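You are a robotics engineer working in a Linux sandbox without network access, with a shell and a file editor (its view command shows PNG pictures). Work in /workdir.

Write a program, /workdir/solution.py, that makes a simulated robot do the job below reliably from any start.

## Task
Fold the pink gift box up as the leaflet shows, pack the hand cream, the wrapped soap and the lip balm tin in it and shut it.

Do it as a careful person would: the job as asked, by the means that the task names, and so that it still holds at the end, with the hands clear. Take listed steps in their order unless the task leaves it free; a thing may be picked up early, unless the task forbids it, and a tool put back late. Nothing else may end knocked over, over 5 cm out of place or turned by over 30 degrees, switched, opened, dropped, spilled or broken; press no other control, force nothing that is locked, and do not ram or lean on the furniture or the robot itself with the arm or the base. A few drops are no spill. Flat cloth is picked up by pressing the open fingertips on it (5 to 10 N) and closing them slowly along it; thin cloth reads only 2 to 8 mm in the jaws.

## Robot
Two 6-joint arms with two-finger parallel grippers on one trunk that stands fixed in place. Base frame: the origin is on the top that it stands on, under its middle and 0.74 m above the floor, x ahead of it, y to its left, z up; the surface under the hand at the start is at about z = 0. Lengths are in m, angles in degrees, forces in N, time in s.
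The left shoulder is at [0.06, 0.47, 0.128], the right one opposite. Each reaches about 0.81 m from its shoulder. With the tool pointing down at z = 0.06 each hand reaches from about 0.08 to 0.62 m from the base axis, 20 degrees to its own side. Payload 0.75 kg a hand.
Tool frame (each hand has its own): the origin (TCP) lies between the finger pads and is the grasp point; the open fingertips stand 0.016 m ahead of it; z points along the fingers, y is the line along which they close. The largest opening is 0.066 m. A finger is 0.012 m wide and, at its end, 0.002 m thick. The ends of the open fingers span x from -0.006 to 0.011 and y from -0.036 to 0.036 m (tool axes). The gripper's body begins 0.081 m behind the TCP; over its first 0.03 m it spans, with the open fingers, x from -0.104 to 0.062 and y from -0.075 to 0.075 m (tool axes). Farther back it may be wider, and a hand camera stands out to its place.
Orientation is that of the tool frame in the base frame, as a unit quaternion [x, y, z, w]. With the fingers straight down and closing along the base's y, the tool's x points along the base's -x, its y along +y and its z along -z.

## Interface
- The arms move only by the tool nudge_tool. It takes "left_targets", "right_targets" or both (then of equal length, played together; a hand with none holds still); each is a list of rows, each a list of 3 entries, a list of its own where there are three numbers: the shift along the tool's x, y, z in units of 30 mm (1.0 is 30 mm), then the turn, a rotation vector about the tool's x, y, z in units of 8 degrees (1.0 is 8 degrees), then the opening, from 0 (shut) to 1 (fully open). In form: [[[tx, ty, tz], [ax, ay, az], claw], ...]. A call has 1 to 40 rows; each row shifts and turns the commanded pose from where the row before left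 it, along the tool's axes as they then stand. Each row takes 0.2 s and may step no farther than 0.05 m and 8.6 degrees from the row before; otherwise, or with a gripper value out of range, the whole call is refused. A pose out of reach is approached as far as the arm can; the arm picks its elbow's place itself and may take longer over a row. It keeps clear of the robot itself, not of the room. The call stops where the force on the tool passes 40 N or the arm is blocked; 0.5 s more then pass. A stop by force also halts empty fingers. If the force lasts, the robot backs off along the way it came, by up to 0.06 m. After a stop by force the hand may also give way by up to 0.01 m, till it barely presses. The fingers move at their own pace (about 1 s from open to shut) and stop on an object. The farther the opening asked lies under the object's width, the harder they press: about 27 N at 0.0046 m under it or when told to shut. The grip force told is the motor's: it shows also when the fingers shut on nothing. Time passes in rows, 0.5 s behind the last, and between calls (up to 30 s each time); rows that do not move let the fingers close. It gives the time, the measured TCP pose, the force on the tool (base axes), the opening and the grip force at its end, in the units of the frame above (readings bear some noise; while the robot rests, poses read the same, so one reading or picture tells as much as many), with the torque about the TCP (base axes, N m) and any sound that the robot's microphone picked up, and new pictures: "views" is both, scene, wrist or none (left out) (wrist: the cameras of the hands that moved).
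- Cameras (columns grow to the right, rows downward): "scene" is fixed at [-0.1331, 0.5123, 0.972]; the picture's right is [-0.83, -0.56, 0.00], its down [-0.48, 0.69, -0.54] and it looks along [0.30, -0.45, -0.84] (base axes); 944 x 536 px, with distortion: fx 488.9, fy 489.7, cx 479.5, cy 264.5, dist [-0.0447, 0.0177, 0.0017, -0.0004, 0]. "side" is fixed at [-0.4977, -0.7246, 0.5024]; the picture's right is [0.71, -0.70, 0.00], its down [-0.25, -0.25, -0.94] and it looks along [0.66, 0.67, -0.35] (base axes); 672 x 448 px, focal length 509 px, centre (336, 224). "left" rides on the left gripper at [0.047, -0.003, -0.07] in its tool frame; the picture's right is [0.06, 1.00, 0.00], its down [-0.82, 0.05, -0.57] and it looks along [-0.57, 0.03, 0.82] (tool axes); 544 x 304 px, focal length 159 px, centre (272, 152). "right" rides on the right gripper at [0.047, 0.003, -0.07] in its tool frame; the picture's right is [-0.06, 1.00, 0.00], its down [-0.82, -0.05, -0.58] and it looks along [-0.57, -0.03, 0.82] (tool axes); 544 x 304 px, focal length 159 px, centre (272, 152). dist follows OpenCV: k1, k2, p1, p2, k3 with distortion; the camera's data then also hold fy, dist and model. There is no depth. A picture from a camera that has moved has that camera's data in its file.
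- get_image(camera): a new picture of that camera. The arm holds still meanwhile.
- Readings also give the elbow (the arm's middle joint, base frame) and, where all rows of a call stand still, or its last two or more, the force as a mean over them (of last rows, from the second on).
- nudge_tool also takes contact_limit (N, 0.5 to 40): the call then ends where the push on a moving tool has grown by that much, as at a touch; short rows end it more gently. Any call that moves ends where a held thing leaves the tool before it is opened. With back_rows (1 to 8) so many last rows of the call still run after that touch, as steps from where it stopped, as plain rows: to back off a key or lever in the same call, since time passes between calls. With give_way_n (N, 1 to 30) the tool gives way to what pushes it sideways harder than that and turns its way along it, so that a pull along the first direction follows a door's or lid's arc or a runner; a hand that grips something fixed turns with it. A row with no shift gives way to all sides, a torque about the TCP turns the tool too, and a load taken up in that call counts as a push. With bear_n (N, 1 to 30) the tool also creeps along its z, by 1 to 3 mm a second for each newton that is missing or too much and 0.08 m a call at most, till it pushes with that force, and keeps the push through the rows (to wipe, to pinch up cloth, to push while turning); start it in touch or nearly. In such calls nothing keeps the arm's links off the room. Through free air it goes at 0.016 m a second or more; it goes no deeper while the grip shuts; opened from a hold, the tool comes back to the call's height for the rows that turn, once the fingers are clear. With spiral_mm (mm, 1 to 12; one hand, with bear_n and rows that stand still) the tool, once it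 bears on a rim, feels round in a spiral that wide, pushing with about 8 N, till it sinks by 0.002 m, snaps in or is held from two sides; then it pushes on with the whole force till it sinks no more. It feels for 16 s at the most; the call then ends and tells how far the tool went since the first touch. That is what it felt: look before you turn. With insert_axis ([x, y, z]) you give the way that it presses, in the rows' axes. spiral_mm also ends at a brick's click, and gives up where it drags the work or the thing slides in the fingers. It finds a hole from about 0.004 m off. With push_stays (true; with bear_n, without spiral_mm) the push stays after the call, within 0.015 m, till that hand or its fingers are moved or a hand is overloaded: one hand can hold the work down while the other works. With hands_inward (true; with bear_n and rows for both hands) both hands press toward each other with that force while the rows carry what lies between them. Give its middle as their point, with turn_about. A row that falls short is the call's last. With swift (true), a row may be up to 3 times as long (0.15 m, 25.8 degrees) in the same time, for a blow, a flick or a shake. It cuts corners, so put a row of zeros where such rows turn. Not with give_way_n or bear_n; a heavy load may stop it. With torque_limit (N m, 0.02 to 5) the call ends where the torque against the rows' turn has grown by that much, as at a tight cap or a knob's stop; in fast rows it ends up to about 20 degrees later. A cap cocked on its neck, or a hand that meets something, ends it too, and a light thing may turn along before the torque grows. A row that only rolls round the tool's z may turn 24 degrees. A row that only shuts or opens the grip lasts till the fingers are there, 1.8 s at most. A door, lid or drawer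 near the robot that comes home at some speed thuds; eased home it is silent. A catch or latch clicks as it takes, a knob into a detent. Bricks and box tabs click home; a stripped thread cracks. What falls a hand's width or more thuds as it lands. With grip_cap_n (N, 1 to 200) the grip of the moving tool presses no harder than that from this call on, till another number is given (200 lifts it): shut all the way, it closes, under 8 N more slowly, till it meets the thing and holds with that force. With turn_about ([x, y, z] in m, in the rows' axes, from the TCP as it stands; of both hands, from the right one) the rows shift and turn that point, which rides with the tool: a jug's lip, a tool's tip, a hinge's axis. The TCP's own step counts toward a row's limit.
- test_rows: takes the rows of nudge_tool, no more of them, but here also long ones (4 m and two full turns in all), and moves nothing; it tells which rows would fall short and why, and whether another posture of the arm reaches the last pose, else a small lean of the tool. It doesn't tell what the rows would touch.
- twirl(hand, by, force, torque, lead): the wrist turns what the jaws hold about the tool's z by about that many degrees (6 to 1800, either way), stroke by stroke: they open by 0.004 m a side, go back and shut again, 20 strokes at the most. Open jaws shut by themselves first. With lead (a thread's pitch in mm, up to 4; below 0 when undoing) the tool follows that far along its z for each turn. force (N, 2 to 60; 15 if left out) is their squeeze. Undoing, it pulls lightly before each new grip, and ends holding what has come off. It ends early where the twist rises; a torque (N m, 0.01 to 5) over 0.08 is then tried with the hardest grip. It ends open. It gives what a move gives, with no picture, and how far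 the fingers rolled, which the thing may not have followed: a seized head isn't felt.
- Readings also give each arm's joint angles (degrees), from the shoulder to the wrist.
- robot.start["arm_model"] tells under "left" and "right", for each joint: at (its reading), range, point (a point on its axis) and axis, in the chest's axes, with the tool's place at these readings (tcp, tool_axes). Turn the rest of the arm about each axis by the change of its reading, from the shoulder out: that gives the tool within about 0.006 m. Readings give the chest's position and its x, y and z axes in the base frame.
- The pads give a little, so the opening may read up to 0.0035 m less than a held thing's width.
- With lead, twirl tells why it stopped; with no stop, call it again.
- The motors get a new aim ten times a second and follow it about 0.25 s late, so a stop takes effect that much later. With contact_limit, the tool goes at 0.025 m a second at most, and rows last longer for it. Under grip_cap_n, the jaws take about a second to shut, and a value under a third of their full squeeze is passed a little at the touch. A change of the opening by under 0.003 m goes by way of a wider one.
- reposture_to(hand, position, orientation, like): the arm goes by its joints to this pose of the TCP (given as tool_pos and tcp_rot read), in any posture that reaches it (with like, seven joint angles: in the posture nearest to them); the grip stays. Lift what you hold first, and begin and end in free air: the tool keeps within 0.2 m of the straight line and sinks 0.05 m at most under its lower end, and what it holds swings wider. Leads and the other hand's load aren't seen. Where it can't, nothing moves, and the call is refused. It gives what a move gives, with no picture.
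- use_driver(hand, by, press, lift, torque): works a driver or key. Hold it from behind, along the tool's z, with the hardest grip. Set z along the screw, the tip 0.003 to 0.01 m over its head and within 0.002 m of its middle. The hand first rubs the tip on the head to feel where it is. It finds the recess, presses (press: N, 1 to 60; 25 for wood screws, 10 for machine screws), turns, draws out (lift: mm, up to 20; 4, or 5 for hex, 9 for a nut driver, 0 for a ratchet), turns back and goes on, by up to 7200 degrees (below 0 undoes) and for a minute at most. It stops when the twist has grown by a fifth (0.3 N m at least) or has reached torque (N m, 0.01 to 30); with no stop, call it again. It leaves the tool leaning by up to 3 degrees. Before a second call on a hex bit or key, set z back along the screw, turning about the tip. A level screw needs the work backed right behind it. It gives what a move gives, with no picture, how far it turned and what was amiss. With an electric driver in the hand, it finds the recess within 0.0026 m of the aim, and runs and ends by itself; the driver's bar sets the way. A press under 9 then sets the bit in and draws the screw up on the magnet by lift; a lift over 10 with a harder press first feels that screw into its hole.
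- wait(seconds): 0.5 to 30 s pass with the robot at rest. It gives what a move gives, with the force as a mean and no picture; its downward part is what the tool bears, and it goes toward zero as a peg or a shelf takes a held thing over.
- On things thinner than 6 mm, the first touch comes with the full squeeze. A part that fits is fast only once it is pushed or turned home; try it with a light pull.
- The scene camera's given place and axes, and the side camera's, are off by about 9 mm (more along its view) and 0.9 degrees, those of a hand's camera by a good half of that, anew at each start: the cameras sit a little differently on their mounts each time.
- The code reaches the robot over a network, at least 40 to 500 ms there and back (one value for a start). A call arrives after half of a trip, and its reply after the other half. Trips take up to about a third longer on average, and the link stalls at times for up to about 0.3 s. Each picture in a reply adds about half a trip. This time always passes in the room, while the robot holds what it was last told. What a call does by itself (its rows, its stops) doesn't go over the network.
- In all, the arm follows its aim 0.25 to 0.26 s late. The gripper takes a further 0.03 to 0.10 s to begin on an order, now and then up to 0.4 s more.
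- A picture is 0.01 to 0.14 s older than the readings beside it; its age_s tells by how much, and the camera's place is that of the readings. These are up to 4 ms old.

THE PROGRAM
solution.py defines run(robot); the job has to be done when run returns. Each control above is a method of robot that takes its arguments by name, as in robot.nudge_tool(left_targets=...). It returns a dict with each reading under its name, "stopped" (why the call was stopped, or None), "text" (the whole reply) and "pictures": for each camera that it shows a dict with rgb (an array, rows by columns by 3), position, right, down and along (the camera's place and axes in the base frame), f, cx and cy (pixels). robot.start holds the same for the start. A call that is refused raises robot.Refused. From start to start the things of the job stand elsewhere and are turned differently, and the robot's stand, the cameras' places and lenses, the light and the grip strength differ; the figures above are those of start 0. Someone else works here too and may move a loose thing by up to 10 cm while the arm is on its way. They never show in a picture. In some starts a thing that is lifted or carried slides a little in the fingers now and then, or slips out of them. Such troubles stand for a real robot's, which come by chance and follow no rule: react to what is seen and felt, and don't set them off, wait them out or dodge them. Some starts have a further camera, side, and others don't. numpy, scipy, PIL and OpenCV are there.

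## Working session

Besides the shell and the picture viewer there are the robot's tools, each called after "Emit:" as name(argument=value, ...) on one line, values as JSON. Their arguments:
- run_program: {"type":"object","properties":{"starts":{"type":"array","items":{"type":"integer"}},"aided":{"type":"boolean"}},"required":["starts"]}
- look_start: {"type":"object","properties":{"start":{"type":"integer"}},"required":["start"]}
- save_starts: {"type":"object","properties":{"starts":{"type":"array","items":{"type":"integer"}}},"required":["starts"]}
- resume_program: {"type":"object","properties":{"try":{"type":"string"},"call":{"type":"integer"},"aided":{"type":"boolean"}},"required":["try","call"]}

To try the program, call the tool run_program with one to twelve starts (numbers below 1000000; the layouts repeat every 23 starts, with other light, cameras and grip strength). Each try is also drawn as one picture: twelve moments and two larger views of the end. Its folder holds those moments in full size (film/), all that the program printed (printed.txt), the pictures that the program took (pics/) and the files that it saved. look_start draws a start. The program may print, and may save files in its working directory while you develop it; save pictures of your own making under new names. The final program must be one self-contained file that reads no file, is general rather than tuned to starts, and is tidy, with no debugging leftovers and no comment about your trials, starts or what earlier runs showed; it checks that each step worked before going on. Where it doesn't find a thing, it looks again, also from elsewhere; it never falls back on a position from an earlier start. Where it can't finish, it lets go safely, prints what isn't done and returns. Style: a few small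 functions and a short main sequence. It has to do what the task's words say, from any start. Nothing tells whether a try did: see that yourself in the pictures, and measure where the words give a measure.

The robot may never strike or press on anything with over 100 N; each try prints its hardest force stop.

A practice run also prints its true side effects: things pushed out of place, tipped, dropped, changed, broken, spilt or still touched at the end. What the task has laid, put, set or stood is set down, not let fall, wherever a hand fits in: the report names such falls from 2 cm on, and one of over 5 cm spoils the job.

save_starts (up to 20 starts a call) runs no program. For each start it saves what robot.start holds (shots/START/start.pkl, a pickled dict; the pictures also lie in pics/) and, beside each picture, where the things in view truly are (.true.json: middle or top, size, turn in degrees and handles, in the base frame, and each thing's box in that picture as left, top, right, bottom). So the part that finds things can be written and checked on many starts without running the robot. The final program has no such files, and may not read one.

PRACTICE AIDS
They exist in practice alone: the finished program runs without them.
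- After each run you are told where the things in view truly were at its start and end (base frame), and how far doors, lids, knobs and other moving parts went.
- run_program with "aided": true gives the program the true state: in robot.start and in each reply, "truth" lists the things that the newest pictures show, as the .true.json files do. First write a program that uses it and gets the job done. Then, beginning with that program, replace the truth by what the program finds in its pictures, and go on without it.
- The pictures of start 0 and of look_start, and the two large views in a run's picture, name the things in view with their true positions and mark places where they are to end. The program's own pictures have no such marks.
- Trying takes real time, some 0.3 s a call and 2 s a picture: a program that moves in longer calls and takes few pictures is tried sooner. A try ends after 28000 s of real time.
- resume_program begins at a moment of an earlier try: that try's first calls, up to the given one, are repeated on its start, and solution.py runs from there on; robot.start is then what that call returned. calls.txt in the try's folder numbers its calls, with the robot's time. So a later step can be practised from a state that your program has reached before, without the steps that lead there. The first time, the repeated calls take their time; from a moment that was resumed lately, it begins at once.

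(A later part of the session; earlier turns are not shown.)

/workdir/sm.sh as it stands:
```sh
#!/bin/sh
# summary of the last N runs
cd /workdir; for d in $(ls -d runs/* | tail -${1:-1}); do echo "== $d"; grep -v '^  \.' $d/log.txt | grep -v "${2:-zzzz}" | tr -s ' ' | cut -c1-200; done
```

Emit:
run_program(starts=[5,18,0,3,12,16,7,9], aided=true)

```text
start 5: the program ran to its end; ended at 626 s after 250 calls; force stops 1, the hardest at 40 N; side effects: none; picture: runs/064_start5/film.png
truly, at the start (base frame, m): pink gift box middle [0.166, -0.078, 0.002], turned -175.0 degrees; hand cream middle [0.233, 0.257, 0.019], turned -99.0 degrees; pink gift box inside top [0.166, -0.079, 0.003], turned -175.0 degrees; wrapped soap middle [0.16, 0.268, 0.019], turned -99.0 degrees; lip balm tin middle [0.085, 0.28, 0.019], turned -99.0 degrees; pink gift box left front ear middle [0.264, 0.043, 0.002], turned to -0.0 degrees (shut 90.0, open 0.0); pink gift box left side middle [0.273, -0.069, 0.002], turned to -0.0 degrees (shut 90.0, open 0.0); gift box leaflet middle [0.501, 0.029, 0.133], turned -83.0 degrees; pink gift box front wall middle [0.157, 0.034, 0.002], turned to -0.0 degrees (shut 90.0, open 0.0); pink gift box wall top middle [0.155, 0.063, 0.002], turned to -0.0 degrees (shut 90.0, open 0.0); pink gift box inner wall middle [0.153, 0.091, 0.002], turned to -0.0 degrees (shut 90.0, open 0.0); pink gift box left back ear middle [0.282, -0.181, 0.002], turned to 0.0 degrees (shut 90.0, open 0.0); pink gift box back wall middle [0.175, -0.19, 0.002], turned to -0.0 degrees (shut 90.0, open 0.0); pink gift box right front ear middle [0.05, 0.026, 0.002], turned to -0.0 degrees (shut 90.0, open 0.0); pink gift box right side middle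 [0.059, -0.086, 0.002], turned to -0.0 degrees (shut 90.0, open 0.0); gift goods board middle [0.158, 0.268, 0.005], turned -99.0 degrees
truly, at the end (base frame, m): pink gift box middle [0.215, -0.078, 0.002], turned 178.0 degrees; hand cream middle [0.233, 0.257, 0.019], turned -99.0 degrees; pink gift box inside top [0.215, -0.08, 0.003], turned 178.0 degrees; wrapped soap middle [0.16, 0.268, 0.019], turned -99.0 degrees; lip balm tin middle [0.085, 0.28, 0.019], turned -99.0 degrees; pink gift box inner wall middle [0.222, 0.075, 0.031], turned to 60.4 degrees (shut 90.0, open 0.0); pink gift box right front ear middle [0.161, 0.008, 0.033], turned to 89.6 degrees (shut 90.0, open 0.0); pink gift box wall top middle [0.221, 0.063, 0.007], turned to 1.8 degrees (shut 90.0, open 0.0); pink gift box lid middle [0.206, -0.297, 0.002], turned to -0.0 degrees (shut 90.0, open 0.0); pink gift box front wall middle [0.22, 0.034, 0.004], turned to 6.0 degrees (shut 90.0, open 0.0); pink gift box left front ear middle [0.274, 0.003, 0.03], turned to 89.3 degrees (shut 90.0, open 0.0); pink gift box right lid wing middle [0.109, -0.296, 0.002], turned to 0.1 degrees (shut 90.0, open 0.0); pink gift box right back ear middle [0.153, -0.158, 0.032], turned to 91.5 degrees (shut 90.0, open 0.0); pink gift box back wall middle [0.211, -0.19, 0.002], turned to 0.0 degrees (shut 90.0, open 0.0); pink gift box lid flap middle [0.202, -0.399, 0.002], turned to 0.0 degrees (shut 90.0, open 0.0); pink gift box left back ear middle [0.268, -0.164, 0.03], turned to 90.1 degrees (shut 90.0, open 0.0)
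truly, parts that move: pink gift box left front ear turns from 90 (shut) to 0 (open) degrees: -0 at the start, -48.6 to 151.3 on the way, 89.3 at the end; pink gift box left side turns from 90 (shut) to 0 (open) degrees: -0 at the start, -0 to 151.9 on the way, 83.5 at the end; pink gift box front wall turns from 90 (shut) to 0 (open) degrees: -0 at the start, -0.1 to 37.8 on the way, 6 at the end; pink gift box wall top turns from 90 (shut) to 0 (open) degrees: -0 at the start, -0.5 to 13.9 on the way, 1.8 at the end; pink gift box inner wall turns from 90 (shut) to 0 (open) degrees: -0 at the start, -0.2 to 99.2 on the way, 60.4 at the end; pink gift box left back ear turns from 90 (shut) to 0 (open) degrees: 0 at the start, -48.5 to 152.8 on the way, 90.1 at the end; pink gift box back wall turns from 90 (shut) to 0 (open) degrees: -0 at the start, -0.2 to 0.3 on the way, 0 at the end; pink gift box right front ear turns from 90 (shut) to 0 (open) degrees: -0 at the start, -22.5 to 151.9 on the way, 89.6 at the end
Trying to fold up the far side: the left side doesn't stand up
Trying to roll the front wall over: stopped in row 6 (right hand): the force on the tool passed its limit at 40 N (the readings are from after the stop); the commanded pose is now the measured one
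Trying to roll the front wall over: the tabs don't click home
Trying to roll the front wall over: the tabs don't click home
Trying to roll the front wall over: the tabs don't click home

start 18: the program ran to its end; ended at 606 s after 238 calls; force stops 0; side effects: none; picture: runs/064_start18/film.png
truly, at the start (base frame, m): pink gift box middle [0.157, 0.016, 0.002], turned 12.0 degrees; hand cream middle [0.062, -0.272, 0.019], turned 74.0 degrees; pink gift box inside top [0.157, 0.018, 0.003], turned 12.0 degrees; wrapped soap middle [0.132, -0.292, 0.019], turned 74.0 degrees; lip balm tin middle [0.205, -0.313, 0.019], turned 74.0 degrees; pink gift box right side middle [0.262, 0.038, 0.002], turned to -0.0 degrees (shut 90.0, open 0.0); pink gift box right front ear middle [0.285, -0.072, 0.002], turned to -0.0 degrees (shut 90.0, open 0.0); pink gift box front wall middle [0.18, -0.094, 0.002], turned to -0.0 degrees (shut 90.0, open 0.0); pink gift box wall top middle [0.186, -0.122, 0.002], turned to -0.0 degrees (shut 90.0, open 0.0); pink gift box right back ear middle [0.239, 0.147, 0.002], turned to 0.0 degrees (shut 90.0, open 0.0); pink gift box inner wall middle [0.191, -0.15, 0.002], turned to -0.0 degrees (shut 90.0, open 0.0); pink gift box back wall middle [0.134, 0.126, 0.002], turned to -0.0 degrees (shut 90.0, open 0.0); pink gift box left side middle [0.052, -0.005, 0.002], turned to -0.0 degrees (shut 90.0, open 0.0); pink gift box left front ear middle [0.075, -0.115, 0.002], turned to -0.0 degrees (shut 90.0, open 0.0); gift goods board middle [0.134, -0.292, 0.005], turned 74.0 degrees; pink gift box right lid wing middle [0.207, 0.254, 0.002], turned to 0.0 degrees (shut 90.0, open 0.0)
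truly, at the end (base frame, m): pink gift box middle [0.211, 0.061, 0.002], turned 2.0 degrees; hand cream middle [0.062, -0.272, 0.019], turned 74.0 degrees; pink gift box inside top [0.211, 0.062, 0.003], turned 2.0 degrees; wrapped soap middle [0.132, -0.292, 0.019], turned 74.0 degrees; lip balm tin middle [0.205, -0.313, 0.019], turned 74.0 degrees; pink gift box inner wall middle [0.217, -0.091, 0.032], turned to 64.1 degrees (shut 90.0, open 0.0); pink gift box left front ear middle [0.161, -0.025, 0.029], turned to 89.4 degrees (shut 90.0, open 0.0); pink gift box wall top middle [0.217, -0.08, 0.007], turned to 0.7 degrees (shut 90.0, open 0.0); pink gift box front wall middle [0.216, -0.051, 0.004], turned to 6.0 degrees (shut 90.0, open 0.0); pink gift box lid middle [0.201, 0.28, 0.002], turned to -0.0 degrees (shut 90.0, open 0.0); pink gift box right front ear middle [0.267, -0.02, 0.027], turned to 90.0 degrees (shut 90.0, open 0.0); pink gift box left lid wing middle [0.105, 0.279, 0.002], turned to 0.1 degrees (shut 90.0, open 0.0); pink gift box lid flap middle [0.197, 0.382, 0.002], turned to 0.0 degrees (shut 90.0, open 0.0); pink gift box left side middle [0.128, 0.057, 0.027], turned to 86.3 degrees (shut 90.0, open 0.0); pink gift box left back ear middle [0.153, 0.141, 0.029], turned to 90.8 degrees (shut 90.0, open 0.0); pink gift box right lid wing middle [0.298, 0.287, 0.002], turned to 0.3 degrees (shut 90.0, open 0.0)
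truly, parts that move: pink gift box right side turns from 90 (shut) to 0 (open) degrees: -0 at the start, -0 to 151.8 on the way, 89.7 at the end; pink gift box right front ear turns from 90 (shut) to 0 (open) degrees: -0 at the start, -48.2 to 152.1 on the way, 90 at the end; pink gift box front wall turns from 90 (shut) to 0 (open) degrees: -0 at the start, -0.1 to 34 on the way, 6 at the end; pink gift box wall top turns from 90 (shut) to 0 (open) degrees: -0 at the start, -0.5 to 12.9 on the way, 0.7 at the end; pink gift box right back ear turns from 90 (shut) to 0 (open) degrees: 0 at the start, -48.2 to 152.3 on the way, 90.2 at the end; pink gift box inner wall turns from 90 (shut) to 0 (open) degrees: -0 at the start, -0.2 to 102.6 on the way, 64.1 at the end; pink gift box back wall turns from 90 (shut) to 0 (open) degrees: -0 at the start, -0.5 to 0.3 on the way, 0.2 at the end; pink gift box left side turns from 90 (shut) to 0 (open) degrees: -0 at the start, -0 to 144.8 on the way, 86.3 at the end
Trying to roll the front wall over: the tabs don't click home
Trying to roll the front wall over: the tabs don't click home
Trying to roll the front wall over: the tabs don't click home
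Trying to roll the front wall over: the tabs don't click home

start 0: the program ran to its end; ended at 611 s after 238 calls; force stops 0; side effects: none; picture: runs/064_start0/film.png
truly, at the start (base frame, m): pink gift box middle [0.185, -0.021, 0.002], turned -166.0 degrees; hand cream middle [0.198, 0.279, 0.019], turned -104.0 degrees; pink gift box inside top [0.185, -0.023, 0.003], turned -166.0 degrees; wrapped soap middle [0.127, 0.296, 0.019], turned -104.0 degrees; lip balm tin middle [0.053, 0.314, 0.019], turned -104.0 degrees; pink gift box lid flap middle [0.26, -0.334, 0.002], turned to 0.0 degrees (shut 90.0, open 0.0); pink gift box left lid wing middle [0.331, -0.215, 0.002], turned to 0.0 degrees (shut 90.0, open 0.0); pink gift box lid middle [0.236, -0.234, 0.002], turned to 0.0 degrees (shut 90.0, open 0.0); gift goods board middle [0.125, 0.297, 0.005], turned -104.0 degrees; pink gift box right lid wing middle [0.143, -0.26, 0.002], turned to 0.0 degrees (shut 90.0, open 0.0); pink gift box left front ear middle [0.263, 0.114, 0.002], turned to -0.0 degrees (shut 90.0, open 0.0); gift box leaflet middle [0.449, 0.044, 0.133], turned -92.0 degrees; pink gift box left back ear middle [0.315, -0.105, 0.002], turned to 0.0 degrees (shut 90.0, open 0.0); pink gift box back wall middle [0.211, -0.13, 0.002], turned to -0.0 degrees (shut 90.0, open 0.0)
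truly, at the end (base frame, m): pink gift box middle [0.216, -0.053, 0.002], turned 178.0 degrees; hand cream middle [0.198, 0.279, 0.019], turned -104.0 degrees; pink gift box inside top [0.216, -0.055, 0.003], turned 178.0 degrees; wrapped soap middle [0.127, 0.296, 0.019], turned -104.0 degrees; lip balm tin middle [0.053, 0.314, 0.019], turned -104.0 degrees; pink gift box inner wall middle [0.221, 0.097, 0.034], turned to 64.8 degrees (shut 90.0, open 0.0); pink gift box right front ear middle [0.164, 0.033, 0.03], turned to 88.5 degrees (shut 90.0, open 0.0); pink gift box wall top middle [0.221, 0.088, 0.009], turned to 3.9 degrees (shut 90.0, open 0.0); pink gift box front wall middle [0.22, 0.059, 0.005], turned to 7.2 degrees (shut 90.0, open 0.0); pink gift box left front ear middle [0.271, 0.029, 0.028], turned to 89.1 degrees (shut 90.0, open 0.0); pink gift box lid middle [0.208, -0.272, 0.002], turned to -0.0 degrees (shut 90.0, open 0.0); pink gift box right lid wing middle [0.111, -0.272, 0.002], turned to 0.4 degrees (shut 90.0, open 0.0); pink gift box lid flap middle [0.204, -0.374, 0.002], turned to 0.0 degrees (shut 90.0, open 0.0); pink gift box right side middle [0.132, -0.05, 0.027], turned to 84.9 degrees (shut 90.0, open 0.0); pink gift box right back ear middle [0.157, -0.134, 0.029], turned to 90.8 degrees (shut 90.0, open 0.0); pink gift box left lid wing middle [0.304, -0.279, 0.002], turned to 0.1 degrees (shut 90.0, open 0.0)
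truly, parts that move: pink gift box lid flap turns from 90 (shut) to 0 (open) degrees: 0 at the start, 0 to 0.1 on the way, 0 at the end; pink gift box left lid wing turns from 90 (shut) to 0 (open) degrees: 0 at the start, 0 to 0.2 on the way, 0.1 at the end; pink gift box lid turns from 90 (shut) to 0 (open) degrees: 0 at the start, -0.4 to 0.1 on the way, -0 at the end; pink gift box right lid wing turns from 90 (shut) to 0 (open) degrees: 0 at the start, 0 to 0.7 on the way, 0.4 at the end; pink gift box left front ear turns from 90 (shut) to 0 (open) degrees: -0 at the start, -48.8 to 150.6 on the way, 89.1 at the end; pink gift box left back ear turns from 90 (shut) to 0 (open) degrees: 0 at the start, -48.8 to 152.7 on the way, 90.4 at the end; pink gift box back wall turns from 90 (shut) to 0 (open) degrees: -0 at the start, -0.1 to 0.4 on the way, 0.2 at the end; pink gift box front wall turns from 90 (shut) to 0 (open) degrees: -0 at the start, -0.1 to 32.5 on the way, 7.2 at the end
Trying to roll the front wall over: the tabs don't click home
Trying to roll the front wall over: the tabs don't click home
Trying to roll the front wall over: the tabs don't click home
Trying to roll the front wall over: the tabs don't click home

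start 3: the program ran to its end; ended at 659 s after 236 calls; force stops 2, the hardest at 48 N; side effects: none; picture: runs/064_start3/film.png
truly, at the start (base frame, m): pink gift box middle [0.22, -0.022, 0.002], turned 173.0 degrees; hand cream middle [0.258, 0.283, 0.019], turned -84.0 degrees; pink gift box inside top [0.22, -0.023, 0.003], turned 173.0 degrees; wrapped soap middle [0.185, 0.275, 0.019], turned -84.0 degrees; lip balm tin middle [0.11, 0.268, 0.019], turned -84.0 degrees; pink gift box left lid wing middle [0.288, -0.255, 0.002], turned to 0.0 degrees (shut 90.0, open 0.0); pink gift box lid flap middle [0.18, -0.341, 0.002], turned to 0.0 degrees (shut 90.0, open 0.0); gift goods board middle [0.183, 0.275, 0.005], turned -84.0 degrees; pink gift box lid middle [0.192, -0.239, 0.002], turned to 0.0 degrees (shut 90.0, open 0.0); pink gift box left back ear middle [0.312, -0.146, 0.002], turned to 0.0 degrees (shut 90.0, open 0.0); pink gift box inner wall middle [0.241, 0.147, 0.002], turned to -0.0 degrees (shut 90.0, open 0.0); pink gift box right lid wing middle [0.096, -0.231, 0.002], turned to 0.0 degrees (shut 90.0, open 0.0); pink gift box back wall middle [0.206, -0.133, 0.002], turned to -0.0 degrees (shut 90.0, open 0.0)
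truly, at the end (base frame, m): pink gift box middle [0.204, -0.058, 0.002], turned -180.0 degrees; hand cream middle [0.258, 0.283, 0.019], turned -84.0 degrees; pink gift box inside top [0.204, -0.06, 0.003], turned -180.0 degrees; wrapped soap middle [0.185, 0.275, 0.019], turned -84.0 degrees; lip balm tin middle [0.11, 0.268, 0.019], turned -84.0 degrees; pink gift box left back ear middle [0.267, -0.14, 0.035], turned to 91.2 degrees (shut 90.0, open 0.0); pink gift box right back ear middle [0.142, -0.141, 0.035], turned to 90.4 degrees (shut 90.0, open 0.0); pink gift box back wall middle [0.205, -0.17, 0.002], turned to 0.0 degrees (shut 90.0, open 0.0); pink gift box inner wall middle [0.203, 0.07, 0.074], turned to 4.3 degrees (shut 90.0, open 0.0); pink gift box wall top middle [0.203, 0.057, 0.048], turned to 1.3 degrees (shut 90.0, open 0.0); pink gift box front wall middle [0.203, 0.042, 0.024], turned to 58.7 degrees (shut 90.0, open 0.0); pink gift box left front ear middle [0.264, 0.025, 0.035], turned to 91.1 degrees (shut 90.0, open 0.0); pink gift box right front ear middle [0.142, 0.024, 0.035], turned to 90.7 degrees (shut 90.0, open 0.0); pink gift box lid middle [0.206, -0.277, 0.002], turned to -0.0 degrees (shut 90.0, open 0.0); pink gift box left side middle [0.293, -0.057, 0.026], turned to 72.3 degrees (shut 90.0, open 0.0); pink gift box right side middle [0.114, -0.059, 0.026], turned to 72.0 degrees (shut 90.0, open 0.0)
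truly, parts that move: pink gift box left lid wing turns from 90 (shut) to 0 (open) degrees: 0 at the start, 0 to 0.6 on the way, 0.4 at the end; pink gift box lid flap turns from 90 (shut) to 0 (open) degrees: 0 at the start, 0 to 0.3 on the way, 0.2 at the end; pink gift box lid turns from 90 (shut) to 0 (open) degrees: 0 at the start, -0.4 to 0.3 on the way, -0 at the end; pink gift box left back ear turns from 90 (shut) to 0 (open) degrees: 0 at the start, -41.2 to 154.5 on the way, 91.2 at the end; pink gift box inner wall turns from 90 (shut) to 0 (open) degrees: -0 at the start, -10.6 to 33.8 on the way, 4.3 at the end; pink gift box right lid wing turns from 90 (shut) to 0 (open) degrees: 0 at the start, 0 to 0.2 on the way, 0.2 at the end; pink gift box back wall turns from 90 (shut) to 0 (open) degrees: -0 at the start, -0.3 to 0.4 on the way, 0 at the end; pink gift box front wall turns from 90 (shut) to 0 (open) degrees: -0 at the start, -0.2 to 107.9 on the way, 58.7 at the end
Trying to roll the front wall over: stopped in row 17 (left hand): the force on the tool passed its limit at 48 N (the readings are from after the stop); the commanded pose is now the measured one
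Trying to roll the front wall over: the tabs don't click home
Trying to roll the front wall over: the tabs don't click home
Trying to roll the front wall over: stopped in row 11 (left hand): the force on the tool passed its limit at 43 N (the readings are from after the stop); the commanded pose is now the measured one

start 12: the program ran to its end; ended at 786 s after 282 calls; force stops 1, the hardest at 40 N; side effects: none; picture: runs/064_start12/film.png
truly, at the start (base frame, m): pink gift box middle [0.192, 0.053, 0.002], turned -29.0 degrees; hand cream middle [0.092, -0.276, 0.019], turned 79.0 degrees; pink gift box inside top [0.193, 0.055, 0.003], turned -29.0 degrees; wrapped soap middle [0.164, -0.29, 0.019], turned 79.0 degrees; lip balm tin middle [0.239, -0.304, 0.019], turned 79.0 degrees; pink gift box lid flap middle [0.347, 0.335, 0.002], turned to 0.0 degrees (shut 90.0, open 0.0); pink gift box lid middle [0.298, 0.245, 0.002], turned to -0.0 degrees (shut 90.0, open 0.0); gift goods board middle [0.166, -0.29, 0.005], turned 79.0 degrees; pink gift box left lid wing middle [0.215, 0.295, 0.002], turned to 0.0 degrees (shut 90.0, open 0.0); pink gift box right lid wing middle [0.384, 0.202, 0.002], turned to 0.0 degrees (shut 90.0, open 0.0); pink gift box back wall middle [0.246, 0.152, 0.002], turned to -0.0 degrees (shut 90.0, open 0.0); pink gift box left back ear middle [0.152, 0.203, 0.002], turned to 0.0 degrees (shut 90.0, open 0.0); pink gift box right front ear middle [0.232, -0.097, 0.002], turned to -0.0 degrees (shut 90.0, open 0.0); pink gift box right back ear middle [0.34, 0.1, 0.002], turned to 0.0 degrees (shut 90.0, open 0.0)
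truly, at the end (base frame, m): pink gift box middle [0.196, 0.09, 0.002], turned 0.0 degrees; hand cream middle [0.092, -0.276, 0.019], turned 79.0 degrees; pink gift box inside top [0.196, 0.091, 0.003], turned 0.0 degrees; wrapped soap middle [0.164, -0.29, 0.019], turned 79.0 degrees; lip balm tin middle [0.239, -0.304, 0.019], turned 79.0 degrees; pink gift box inner wall middle [0.196, -0.047, 0.068], turned to 11.0 degrees (shut 90.0, open 0.0); pink gift box wall top middle [0.196, -0.033, 0.043], turned to 1.6 degrees (shut 90.0, open 0.0); pink gift box front wall middle [0.196, -0.014, 0.021], turned to 49.1 degrees (shut 90.0, open 0.0); pink gift box left front ear middle [0.139, 0.006, 0.032], turned to 90.3 degrees (shut 90.0, open 0.0); pink gift box lid middle [0.196, 0.309, 0.002], turned to 0.0 degrees (shut 90.0, open 0.0); pink gift box right front ear middle [0.252, 0.007, 0.03], turned to 92.0 degrees (shut 90.0, open 0.0); pink gift box left back ear middle [0.138, 0.172, 0.032], turned to 90.6 degrees (shut 90.0, open 0.0); pink gift box left lid wing middle [0.099, 0.312, 0.002], turned to 0.2 degrees (shut 90.0, open 0.0); pink gift box back wall middle [0.196, 0.202, 0.002], turned to -0.0 degrees (shut 90.0, open 0.0); pink gift box right back ear middle [0.252, 0.173, 0.03], turned to 90.4 degrees (shut 90.0, open 0.0); pink gift box right lid wing middle [0.293, 0.312, 0.002], turned to 0.2 degrees (shut 90.0, open 0.0)
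truly, parts that move: pink gift box lid flap turns from 90 (shut) to 0 (open) degrees: 0 at the start, 0 to 0.1 on the way, 0 at the end; pink gift box lid turns from 90 (shut) to 0 (open) degrees: -0 at the start, -0.3 to 0.3 on the way, 0 at the end; pink gift box left lid wing turns from 90 (shut) to 0 (open) degrees: 0 at the start, 0 to 0.2 on the way, 0.2 at the end; pink gift box right lid wing turns from 90 (shut) to 0 (open) degrees: 0 at the start, 0 to 0.3 on the way, 0.2 at the end; pink gift box back wall turns from 90 (shut) to 0 (open) degrees: -0 at the start, -0.4 to 0.3 on the way, -0 at the end; pink gift box left back ear turns from 90 (shut) to 0 (open) degrees: 0 at the start, -23.1 to 153.4 on the way, 90.6 at the end; pink gift box right front ear turns from 90 (shut) to 0 (open) degrees: -0 at the start, -43.2 to 155.1 on the way, 92 at the end; pink gift box right back ear turns from 90 (shut) to 0 (open) degrees: 0 at the start, -43.2 to 153.4 on the way, 90.4 at the end
Trying to fold up the far side: the right side doesn't stand up
Trying to roll the front wall over: the tabs don't click home
Trying to roll the front wall over: stopped in row 16 (right hand): the force on the tool passed its limit at 40 N (the readings are from after the stop); the commanded pose is now the measured one
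Trying to roll the front wall over: the tabs don't click home
Trying to roll the front wall over: the tabs don't click home

start 16: the program ran to its end; ended at 674 s after 261 calls; force stops 1, the hardest at 42 N; side effects: none; picture: runs/064_start16/film.png
truly, at the start (base frame, m): pink gift box middle [0.181, -0.027, 0.002], turned -161.0 degrees; hand cream middle [0.244, 0.267, 0.019], turned -104.0 degrees; pink gift box inside top [0.181, -0.029, 0.003], turned -161.0 degrees; wrapped soap middle [0.173, 0.284, 0.019], turned -104.0 degrees; lip balm tin middle [0.099, 0.302, 0.019], turned -104.0 degrees; pink gift box lid flap middle [0.287, -0.331, 0.002], turned to 0.0 degrees (shut 90.0, open 0.0); pink gift box left lid wing middle [0.346, -0.205, 0.002], turned to 0.0 degrees (shut 90.0, open 0.0); gift goods board middle [0.171, 0.285, 0.005], turned -104.0 degrees; pink gift box lid middle [0.253, -0.234, 0.002], turned to 0.0 degrees (shut 90.0, open 0.0); pink gift box right lid wing middle [0.163, -0.269, 0.002], turned to 0.0 degrees (shut 90.0, open 0.0); pink gift box left front ear middle [0.245, 0.114, 0.002], turned to -0.0 degrees (shut 90.0, open 0.0); pink gift box left back ear middle [0.319, -0.097, 0.002], turned to 0.0 degrees (shut 90.0, open 0.0); pink gift box back wall middle [0.218, -0.133, 0.002], turned to -0.0 degrees (shut 90.0, open 0.0); gift box leaflet middle [0.456, -0.056, 0.133], turned -81.0 degrees
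truly, at the end (base frame, m): pink gift box middle [0.194, -0.082, 0.002], turned -179.0 degrees; hand cream middle [0.244, 0.267, 0.019], turned -104.0 degrees; pink gift box inside top [0.194, -0.084, 0.003], turned -179.0 degrees; wrapped soap middle [0.173, 0.284, 0.019], turned -104.0 degrees; lip balm tin middle [0.099, 0.302, 0.019], turned -104.0 degrees; pink gift box inner wall middle [0.193, 0.055, 0.066], turned to 17.0 degrees (shut 90.0, open 0.0); pink gift box wall top middle [0.193, 0.042, 0.041], turned to 1.2 degrees (shut 90.0, open 0.0); pink gift box front wall middle [0.193, 0.022, 0.02], turned to 46.6 degrees (shut 90.0, open 0.0); pink gift box right front ear middle [0.139, 0.0, 0.03], turned to 91.0 degrees (shut 90.0, open 0.0); pink gift box lid middle [0.196, -0.301, 0.002], turned to 0.0 degrees (shut 90.0, open 0.0); pink gift box left front ear middle [0.246, 0.001, 0.028], turned to 90.9 degrees (shut 90.0, open 0.0); pink gift box right lid wing middle [0.099, -0.306, 0.002], turned to 0.2 degrees (shut 90.0, open 0.0); pink gift box right back ear middle [0.14, -0.166, 0.03], turned to 90.0 degrees (shut 90.0, open 0.0); pink gift box back wall middle [0.195, -0.194, 0.002], turned to -0.0 degrees (shut 90.0, open 0.0); pink gift box left back ear middle [0.249, -0.165, 0.028], turned to 89.9 degrees (shut 90.0, open 0.0); pink gift box lid flap middle [0.197, -0.404, 0.002], turned to 0.3 degrees (shut 90.0, open 0.0)
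truly, parts that move: pink gift box lid flap turns from 90 (shut) to 0 (open) degrees: 0 at the start, 0 to 0.3 on the way, 0.3 at the end; pink gift box left lid wing turns from 90 (shut) to 0 (open) degrees: 0 at the start, 0 to 0.2 on the way, 0.2 at the end; pink gift box lid turns from 90 (shut) to 0 (open) degrees: 0 at the start, -0.4 to 0.2 on the way, 0 at the end; pink gift box right lid wing turns from 90 (shut) to 0 (open) degrees: 0 at the start, 0 to 0.3 on the way, 0.2 at the end; pink gift box left front ear turns from 90 (shut) to 0 (open) degrees: -0 at the start, -44.9 to 153.6 on the way, 90.9 at the end; pink gift box left back ear turns from 90 (shut) to 0 (open) degrees: 0 at the start, -44.9 to 152.9 on the way, 89.9 at the end; pink gift box back wall turns from 90 (shut) to 0 (open) degrees: -0 at the start, -0.3 to 0.4 on the way, -0 at the end; pink gift box front wall turns from 90 (shut) to 0 (open) degrees: -0 at the start, -0.2 to 91.4 on the way, 46.6 at the end
Trying to roll the front wall over: the tabs don't click home
Trying to roll the front wall over: the tabs don't click home
Trying to roll the front wall over: stopped in row 17 (left hand): the force on the tool passed its limit at 42 N (the readings are from after the stop); the commanded pose is now the measured one
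Trying to roll the front wall over: the tabs don't click home

start 7: the program ran to its end; ended at 594 s after 230 calls; force stops 1, the hardest at 44 N; side effects: none; picture: runs/064_start7/film.png
truly, at the start (base frame, m): pink gift box middle [0.199, -0.087, 0.002], turned 152.0 degrees; hand cream middle [0.234, 0.28, 0.019], turned -89.0 degrees; pink gift box inside top [0.198, -0.089, 0.003], turned 152.0 degrees; wrapped soap middle [0.161, 0.279, 0.019], turned -89.0 degrees; lip balm tin middle [0.085, 0.278, 0.019], turned -89.0 degrees; pink gift box front wall middle [0.252, 0.011, 0.002], turned to -0.0 degrees (shut 90.0, open 0.0); pink gift box wall top middle [0.266, 0.037, 0.002], turned to -0.0 degrees (shut 90.0, open 0.0); pink gift box inner wall middle [0.279, 0.062, 0.002], turned to -0.0 degrees (shut 90.0, open 0.0); pink gift box left front ear middle [0.346, -0.039, 0.002], turned to -0.0 degrees (shut 90.0, open 0.0); pink gift box left side middle [0.293, -0.138, 0.002], turned to -0.0 degrees (shut 90.0, open 0.0); pink gift box right front ear middle [0.158, 0.062, 0.002], turned to -0.0 degrees (shut 90.0, open 0.0); gift box leaflet middle [0.503, 0.079, 0.133], turned -94.0 degrees; pink gift box right side middle [0.104, -0.037, 0.002], turned to -0.0 degrees (shut 90.0, open 0.0); pink gift box back wall middle [0.146, -0.186, 0.002], turned to -0.0 degrees (shut 90.0, open 0.0); pink gift box left back ear middle [0.24, -0.237, 0.002], turned to 0.0 degrees (shut 90.0, open 0.0); gift goods board middle [0.159, 0.279, 0.005], turned -89.0 degrees
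truly, at the end (base frame, m): pink gift box middle [0.206, -0.065, 0.002], turned 178.0 degrees; hand cream middle [0.234, 0.28, 0.019], turned -89.0 degrees; pink gift box inside top [0.206, -0.066, 0.003], turned 178.0 degrees; wrapped soap middle [0.161, 0.279, 0.019], turned -89.0 degrees; lip balm tin middle [0.085, 0.278, 0.019], turned -89.0 degrees; pink gift box inner wall middle [0.212, 0.088, 0.031], turned to 62.2 degrees (shut 90.0, open 0.0); pink gift box right front ear middle [0.154, 0.02, 0.03], turned to 90.6 degrees (shut 90.0, open 0.0); pink gift box wall top middle [0.212, 0.076, 0.007], turned to 0.6 degrees (shut 90.0, open 0.0); pink gift box front wall middle [0.211, 0.047, 0.004], turned to 6.2 degrees (shut 90.0, open 0.0); pink gift box lid middle [0.196, -0.284, 0.002], turned to -0.0 degrees (shut 90.0, open 0.0); pink gift box left front ear middle [0.265, 0.016, 0.031], turned to 90.9 degrees (shut 90.0, open 0.0); pink gift box right lid wing middle [0.1, -0.283, 0.002], turned to 0.1 degrees (shut 90.0, open 0.0); pink gift box lid flap middle [0.192, -0.386, 0.002], turned to 0.0 degrees (shut 90.0, open 0.0); pink gift box right back ear middle [0.146, -0.145, 0.03], turned to 91.4 degrees (shut 90.0, open 0.0); pink gift box left lid wing middle [0.293, -0.291, 0.002], turned to 0.2 degrees (shut 90.0, open 0.0); pink gift box right side middle [0.121, -0.061, 0.027], turned to 83.5 degrees (shut 90.0, open 0.0)
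truly, parts that move: pink gift box front wall turns from 90 (shut) to 0 (open) degrees: -0 at the start, -0.2 to 35.9 on the way, 6.2 at the end; pink gift box wall top turns from 90 (shut) to 0 (open) degrees: -0 at the start, -0.6 to 11.6 on the way, 0.6 at the end; pink gift box inner wall turns from 90 (shut) to 0 (open) degrees: -0 at the start, -0.3 to 100.3 on the way, 62.2 at the end; pink gift box left front ear turns from 90 (shut) to 0 (open) degrees: -0 at the start, -53.8 to 154 on the way, 90.9 at the end; pink gift box left side turns from 90 (shut) to 0 (open) degrees: -0 at the start, -0 to 153.3 on the way, 82.6 at the end; pink gift box right front ear turns from 90 (shut) to 0 (open) degrees: -0 at the start, -39.1 to 153.4 on the way, 90.6 at the end; pink gift box right side turns from 90 (shut) to 0 (open) degrees: -0 at the start, -0 to 149.4 on the way, 83.5 at the end; pink gift box back wall turns from 90 (shut) to 0 (open) degrees: -0 at the start, -0 to 0.2 on the way, 0 at the end
Trying to roll the front wall over: stopped in row 8 (right hand): the force on the tool passed its limit at 44 N (the readings are from after the stop); the commanded pose is now the measured one
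Trying to roll the front wall over: the tabs don't click home
Trying to roll the front wall over: the tabs don't click home
Trying to roll the front wall over: the tabs don't click home

start 9: the program ran to its end; ended at 559 s after 230 calls; force stops 1, the hardest at 42 N; side effects: none; picture: runs/064_start9/film.png
truly, at the start (base frame, m): pink gift box middle [0.186, -0.088, 0.002], turned 176.0 degrees; hand cream middle [0.251, 0.284, 0.019], turned -96.0 degrees; pink gift box inside top [0.186, -0.09, 0.003], turned 176.0 degrees; wrapped soap middle [0.179, 0.292, 0.019], turned -96.0 degrees; lip balm tin middle [0.103, 0.301, 0.019], turned -96.0 degrees; gift box leaflet middle [0.449, -0.055, 0.133], turned -94.0 degrees; pink gift box left front ear middle [0.301, 0.016, 0.002], turned to -0.0 degrees (shut 90.0, open 0.0); pink gift box left side middle [0.293, -0.096, 0.002], turned to -0.0 degrees (shut 90.0, open 0.0); pink gift box front wall middle [0.195, 0.024, 0.002], turned to -0.0 degrees (shut 90.0, open 0.0); pink gift box wall top middle [0.197, 0.053, 0.002], turned to -0.0 degrees (shut 90.0, open 0.0); pink gift box inner wall middle [0.199, 0.081, 0.002], turned to -0.0 degrees (shut 90.0, open 0.0); pink gift box right front ear middle [0.088, 0.033, 0.002], turned to -0.0 degrees (shut 90.0, open 0.0); pink gift box left back ear middle [0.284, -0.208, 0.002], turned to 0.0 degrees (shut 90.0, open 0.0); pink gift box right side middle [0.079, -0.08, 0.002], turned to -0.0 degrees (shut 90.0, open 0.0); pink gift box back wall middle [0.177, -0.2, 0.002], turned to -0.0 degrees (shut 90.0, open 0.0); gift goods board middle [0.177, 0.292, 0.005], turned -96.0 degrees
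truly, at the end (base frame, m): pink gift box middle [0.206, -0.057, 0.002], turned -180.0 degrees; hand cream middle [0.251, 0.284, 0.019], turned -96.0 degrees; pink gift box inside top [0.206, -0.059, 0.003], turned -180.0 degrees; wrapped soap middle [0.179, 0.292, 0.019], turned -96.0 degrees; lip balm tin middle [0.103, 0.301, 0.019], turned -96.0 degrees; pink gift box inner wall middle [0.205, 0.096, 0.032], turned to 61.7 degrees (shut 90.0, open 0.0); pink gift box right front ear middle [0.148, 0.026, 0.032], turned to 89.8 degrees (shut 90.0, open 0.0); pink gift box wall top middle [0.205, 0.084, 0.008], turned to 1.6 degrees (shut 90.0, open 0.0); pink gift box left front ear middle [0.261, 0.026, 0.031], turned to 90.8 degrees (shut 90.0, open 0.0); pink gift box front wall middle [0.205, 0.055, 0.004], turned to 6.5 degrees (shut 90.0, open 0.0); pink gift box lid middle [0.207, -0.276, 0.002], turned to -0.0 degrees (shut 90.0, open 0.0); pink gift box right lid wing middle [0.11, -0.28, 0.002], turned to 0.2 degrees (shut 90.0, open 0.0); pink gift box lid flap middle [0.207, -0.379, 0.002], turned to 0.0 degrees (shut 90.0, open 0.0); pink gift box right back ear middle [0.148, -0.141, 0.032], turned to 89.2 degrees (shut 90.0, open 0.0); pink gift box left lid wing middle [0.304, -0.279, 0.002], turned to 0.2 degrees (shut 90.0, open 0.0); pink gift box right side middle [0.119, -0.058, 0.027], turned to 79.3 degrees (shut 90.0, open 0.0)
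truly, parts that move: pink gift box left front ear turns from 90 (shut) to 0 (open) degrees: -0 at the start, -36.2 to 153.9 on the way, 90.8 at the end; pink gift box left side turns from 90 (shut) to 0 (open) degrees: -0 at the start, -0 to 148.6 on the way, 82.4 at the end; pink gift box front wall turns from 90 (shut) to 0 (open) degrees: -0 at the start, -0.1 to 35.2 on the way, 6.5 at the end; pink gift box wall top turns from 90 (shut) to 0 (open) degrees: -0 at the start, -0.6 to 12.6 on the way, 1.6 at the end; pink gift box inner wall turns from 90 (shut) to 0 (open) degrees: -0 at the start, -0.3 to 102.3 on the way, 61.7 at the end; pink gift box right front ear turns from 90 (shut) to 0 (open) degrees: -0 at the start, -22.5 to 152.3 on the way, 89.8 at the end; pink gift box left back ear turns from 90 (shut) to 0 (open) degrees: 0 at the start, -36.1 to 153.2 on the way, 90.4 at the end; pink gift box right side turns from 90 (shut) to 0 (open) degrees: -0 at the start, -0 to 144.3 on the way, 79.3 at the end
Trying to roll the front wall over: stopped in row 7 (right hand): the force on the tool passed its limit at 42 N (the readings are from after the stop); the commanded pose is now the measured one
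Trying to roll the front wall over: the tabs don't click home
Trying to roll the front wall over: the tabs don't click home
Trying to roll the front wall over: the tabs don't click home
```

```bash
cd /workdir; ./sm.sh 8 "look [0-9]* [12] err \[[^]]*\] $\|offsets\|   > .*stopped in\|MARK" | sed 's/(the readings.*//' | cut -c1-150
```

```text
== runs/064_start0
 look 52 2 err [ 0.2 -1.3 0.9] LS 90/90
 look 78 2 err [-0.3 -0.5 1. ] RS 84/85
 look 82 1 err [-1. -0.1 1. ] LBE -9/-25
 look 94 2 err [ 0.4 -0.4 0.8] LBE 90/91 RBE 89/91
 look 110 2 err [-0.3 -0.5 0.3] LFE 89/89 RFE 88/89
 look 135 2 err [-0.6 0.4 0.7] FW 7/7 WT -7/4 IW 73/61
!! Trying to roll the front wall over: the tabs don't click home
 look 143 2 err [-0.4 0.5 0.7] IW 73/61
 look 147 1 err [-0.2 0.8 0.7] IW 74/61
 look 168 2 err [0.2 0.2 0.7] FW 7/7 WT -6/4 IW 74/63
!! Trying to roll the front wall over: the tabs don't click home
 look 180 1 err [-0.5 0.6 0.7] LFE 102/89
 look 201 2 err [-0.4 0.5 0.7] FW 7/7 WT -8/4 IW 78/64 LFE 101/89
!! Trying to roll the front wall over: the tabs don't click home
 look 209 2 err [-0.3 0.7 0.7] WT -8/4 IW 77/64 LFE 104/89
 look 213 1 err [-0.1 1. 0.8] WT -8/4 IW 78/64 LFE 106/89
 look 234 2 err [-0.7 1.3 0.7] FW 8/7 WT -6/4 IW 83/65 LFE 109/89
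!! Trying to roll the front wall over: the tabs don't click home
GAVE UP roll the front wall over
== runs/064_start12
 look 67 2 err [5.6 2.4 0.1] RS 4/4
!! Trying to fold up the far side: the right side doesn't stand up
 look 94 2 err [ 5.2 1.5 -0.6] RS 89/89
 look 120 2 err [ 5.5 2.1 -0.6] LS 85/86
 look 136 2 err [ 5.5 1.4 -0.6] LBE 93/91 RBE 91/91
 look 152 2 err [ 5.6 1.4 -0.2] LFE 88/90 RFE 92/92
 look 177 2 err [ 4.6 -1.2 -0.3] FW 36/50 WT 48/1 IW -13/1
!! Trying to roll the front wall over: the tabs don't click home
 look 185 2 err [ 4. 1.7 -0.5] FW 38/50 WT 42/1 IW -19/1
 look 192 2 err [5.1 0.6 0.1] FW 31/14 WT 42/1 IW -19/1
 look 196 1 err [ 4.9 0.4 -0. ] WT 32/1 IW -27/1
!! Trying to roll the front wall over: stopped in row 16 (right hand): the force on the tool passed its limit at 40 N 
 look 213 2 err [5.1 2. 0.1] FW 33/39 WT 41/8 IW -19/8
 look 217 1 err [5. 1.4 0.1] FW 34/38 WT 40/8 IW -20/8
 look 238 2 err [ 4.5 -0.6 0. ] FW 50/50 WT 14/4 IW 3/7
!! Trying to roll the front wall over: the tabs don't click home
 look 253 2 err [ 5.5 0.2 -0.1] FW 21/14 IW -6/7
 look 257 1 err [ 5. 0.9 -0. ] FW 18/14
 look 278 2 err [ 5.3 -0.5 -0.1] FW 48/49 WT 84/2 IW -1/11
!! Trying to roll the front wall over: the tabs don't click home
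GAVE UP roll the front wall over
== runs/064_start16
 look 59 2 err [ 5.7 -3.4 -0.7] LS 89/90
 look 85 2 err [ 5.3 -3. -0.4] RS 85/86
 look 101 2 err [ 6. -3.5 0.2] LBE 93/91 RBE 89/91
 look 117 2 err [ 5.5 -3.2 -0.5] LFE 92/91 RFE 89/91
 look 142 2 err [ 4.9 -0.6 -0.8] FW 33/49 WT 42/1 IW -2/1
!! Trying to roll the front wall over: the tabs don't click home
 look 150 2 err [ 4.9 -1.3 -0.7] FW 33/49 WT 42/1
 look 157 2 err [ 5.2 -1.2 -0. ] FW 26/14 WT 41/1
 look 161 1 err [ 4.4 -0.9 -0.3] FW 8/14 WT 28/1 IW -15/1
 look 182 2 err [ 4.4 -2. -0.3] FW 39/44 WT 32/4 IW -9/12
!! Trying to roll the front wall over: the tabs don't click home
 look 190 2 err [ 4.4 -2.4 -0.3] FW 40/44 WT 30/4 IW -10/12
 look 197 2 err [ 5.8 -1.8 -0.7] FW 18/14 WT 22/3 IW -17/11
 look 201 1 err [ 5.1 -2.7 -0.8] WT 24/3 IW -16/11
!! Trying to roll the front wall over: stopped in row 17 (left hand): the force on the tool passed its limit at 42 N 
 look 218 2 err [ 5.9 -34. -0.2] FW 26/45 WT 30/4 IW -10/20
 look 225 2 err [ 5.6 -3. 0. ] FW 30/34 WT 34/3 IW -6/20
 look 232 2 err [ 4.9 -1.6 -0.7] WT 29/3 IW -10/20
 look 236 1 err [ 4.7 -2.1 -0.9] WT 31/3 IW -7/20
 look 257 2 err [ 5.5 -2.4 -0.7] FW 43/47 WT 48/1 IW -17/17
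!! Trying to roll the front wall over: the tabs don't click home
GAVE UP roll the front wall over
== runs/064_start18
 look 52 2 err [ 3.5 0.8 -0.1] RS 90/90
 look 63 1 err [ 2.8 0.2 -0.3] RBE -1/-24
 look 78 2 err [ 3.4 0.8 -0.5] LS 86/86 RBE -0/-24
 look 82 1 err [ 2.7 0.4 -0.5] RBE -1/-24
 look 94 2 err [ 3. 0.7 -0.4] LBE 89/91 RBE 91/90
 look 110 2 err [ 3.2 0.7 -1.1] LFE 86/90 RFE 92/90
 look 135 2 err [ 3.5 -0.2 -0.2] FW 6/6 WT -3/1 IW 62/57
!! Trying to roll the front wall over: the tabs don't click home
 look 168 2 err [ 2.9 0.2 -0.1] FW 6/6 WT -4/1 IW 66/60 RFE 102/90
!! Trying to roll the front wall over: the tabs don't click home
 look 176 2 err [ 2.9 0.2 -0.1] RFE 104/90
 look 180 1 err [ 3.4 -0.4 -0.1] RFE 107/90
 look 201 2 err [ 3.5 0.3 -0.1] FW 6/6 WT -5/1 IW 69/62 RFE 107/90
!! Trying to roll the front wall over: the tabs don't click home
 look 209 2 err [ 3.6 0.3 -0.2] RFE 107/90
 look 213 1 err [ 4.1 -0.4 -0.2] RFE 110/90
 look 234 2 err [ 2.9 -0.3 -0.1] FW 6/6 WT -5/1 IW 70/64 RFE 110/90
!! Trying to roll the front wall over: the tabs don't click home
GAVE UP roll the front wall over
== runs/064_start3
 look 52 2 err [-2. -2. 0.5] LS 89/89
 look 78 2 err [-1.9 -1.9 0.3] RS 89/89
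 look 94 2 err [-2.6 -2.9 0.5] LBE 95/92 RBE 89/91
 look 110 2 err [-1.6 -1.7 -0.2] LFE 90/91 RFE 90/91
!! Trying to roll the front wall over: stopped in row 17 (left hand): the force on the tool passed its limit at 48 N 
 look 131 2 err [ -2.6 -69.6 0.1] FW 0/48
 look 138 2 err [-2.3 -1.9 0.5] FW 0/45
 look 145 2 err [-2.5 -3.1 0.5] FW 0/14
 look 149 1 err [-2.2 -5. 0.7] FW 0/14 LBE 105/91
 look 170 2 err [-2. -2.1 0.1] FW 53/53 WT 85/1 IW 114/14
!! Trying to roll the front wall over: the tabs don't click home
 look 178 2 err [-1.6 -1.8 0.1] WT 85/1 IW 114/14
 look 182 1 err [-1.5 -2.1 -0. ] WT 86/1 IW 114/14
 look 203 2 err [-2.6 -0.8 0.4] FW 51/53 WT 14/1 IW -0/12
!! Trying to roll the front wall over: the tabs don't click home
 look 211 2 err [-2.9 -1. 0.4] WT 14/1
 look 218 2 err [-2.4 -1. 0.5] FW 24/15 IW -9/12
 look 222 1 err [-2.1 -1.3 0.6] FW 20/15 IW -6/12
!! Trying to roll the front wall over: stopped in row 11 (left hand): the force on the tool passed its limit at 43 N 
GAVE UP roll the front wall over
== runs/064_start5
 look 52 2 err [-1.4 -0.9 -0.5] LS 7/6
!! Trying to fold up the far side: the left side doesn't stand up
 look 79 2 err [-1.9 -1. 0.3] LS 90/90
 look 105 2 err [-2.1 -0.5 0.3] RS 85/86
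 look 121 2 err [-1.9 -1. -0.1] LBE 93/91 RBE 90/92
 look 137 2 err [-1.2 -0.4 -0.3] LFE 92/90 RFE 90/90
!! Trying to roll the front wall over: stopped in row 6 (right hand): the force on the tool passed its limit at 40 N 
 look 155 2 err [-3.3 -4. 0.1] FW 0/12 LBE 103/90
 look 159 1 err [-1.9 -5.1 0.3] FW 0/11 LBE 106/90
 look 180 2 err [-2. 0.2 -0.6] FW 7/6 WT -3/2 IW 60/55
!! Trying to roll the front wall over: the tabs don't click home
 look 213 2 err [-0.9 1.9 0.3] FW 6/6 WT -4/3 IW 79/60
!! Trying to roll the front wall over: the tabs don't click home
 look 221 2 err [-0.7 2.2 0.3] IW 78/60
 look 225 1 err [-0.5 4.7 0.3] IW 80/60
 look 246 2 err [-0.7 1.8 -0.7] FW 5/6 WT -2/2 IW 77/60
!! Trying to roll the front wall over: the tabs don't click home
GAVE UP roll the front wall over
== runs/064_start7
 look 59 2 err [ 1.3 -1.4 -0.6] LS 90/91
 look 85 2 err [ 1.8 -1.5 0.3] RS 89/89
 look 101 2 err [ 2.4 -1.4 -0.3] LBE 90/91 RBE 90/92
 look 117 2 err [ 2.1 -1.6 -0.5] LFE 89/91 RFE 91/91
!! Trying to roll the front wall over: stopped in row 8 (right hand): the force on the tool passed its limit at 44 N 
 look 135 2 err [ 1.3 -1.2 0.4] FW 0/8 IW 0/26
 look 139 1 err [ 1.8 -0.4 0.5] FW 0/8 IW 0/26
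 look 160 2 err [ 2.1 -0.9 -0.5] FW 6/6 WT -3/0 IW 63/58
!! Trying to roll the front wall over: the tabs don't click home
 look 172 1 err [ 2.6 0.2 -0.4] RFE 104/91
 look 193 2 err [ 2.6 -0.5 -0.5] FW 7/6 WT -4/0 IW 66/60 RFE 104/91
!! Trying to roll the front wall over: the tabs don't click home
 look 201 2 err [ 2.6 -0.5 -0.5] RFE 105/91
 look 205 1 err [ 3.2 0.1 -0.5] RFE 108/91
 look 226 2 err [ 2. -0.4 -0.6] FW 7/6 WT -3/1 IW 67/62 RFE 109/91
!! Trying to roll the front wall over: the tabs don't click home
GAVE UP roll the front wall over
== runs/064_start9
 look 52 2 err [-1.3 -3.6 -0.3] LS 88/88
 look 63 1 err [-0.3 -3. -0.8] LBE 0/-18
 look 78 2 err [-1.3 -3.3 -0.3] LBE 1/-18 RS 85/86
 look 82 1 err [-1.3 -3.3 -0.4] LBE 1/-18
 look 94 2 err [-1. -4. -0.6] LBE 90/91 RBE 89/90
 look 110 2 err [-1.1 -3.4 -0.7] LFE 93/91 RFE 90/90
!! Trying to roll the front wall over: stopped in row 7 (right hand): the force on the tool passed its limit at 42 N 
 look 128 2 err [-2.6 -5.3 -0.7] FW 0/10
 look 132 1 err [-2. -6.6 -0.6] FW 0/10
 look 153 2 err [-0.6 -2.8 -1.1] FW 8/8 WT -1/2 IW 60/56
!! Trying to roll the front wall over: the tabs don't click home
 look 193 2 err [-1.1 -3.1 -0.4] FW 7/7 WT -2/2 IW 65/60
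!! Trying to roll the front wall over: the tabs don't click home
 look 226 2 err [-1.6 -2.8 -0.4] FW 6/6 WT -2/2 IW 66/62
!! Trying to roll the front wall over: the tabs don't click home
GAVE UP roll the front wall over
```

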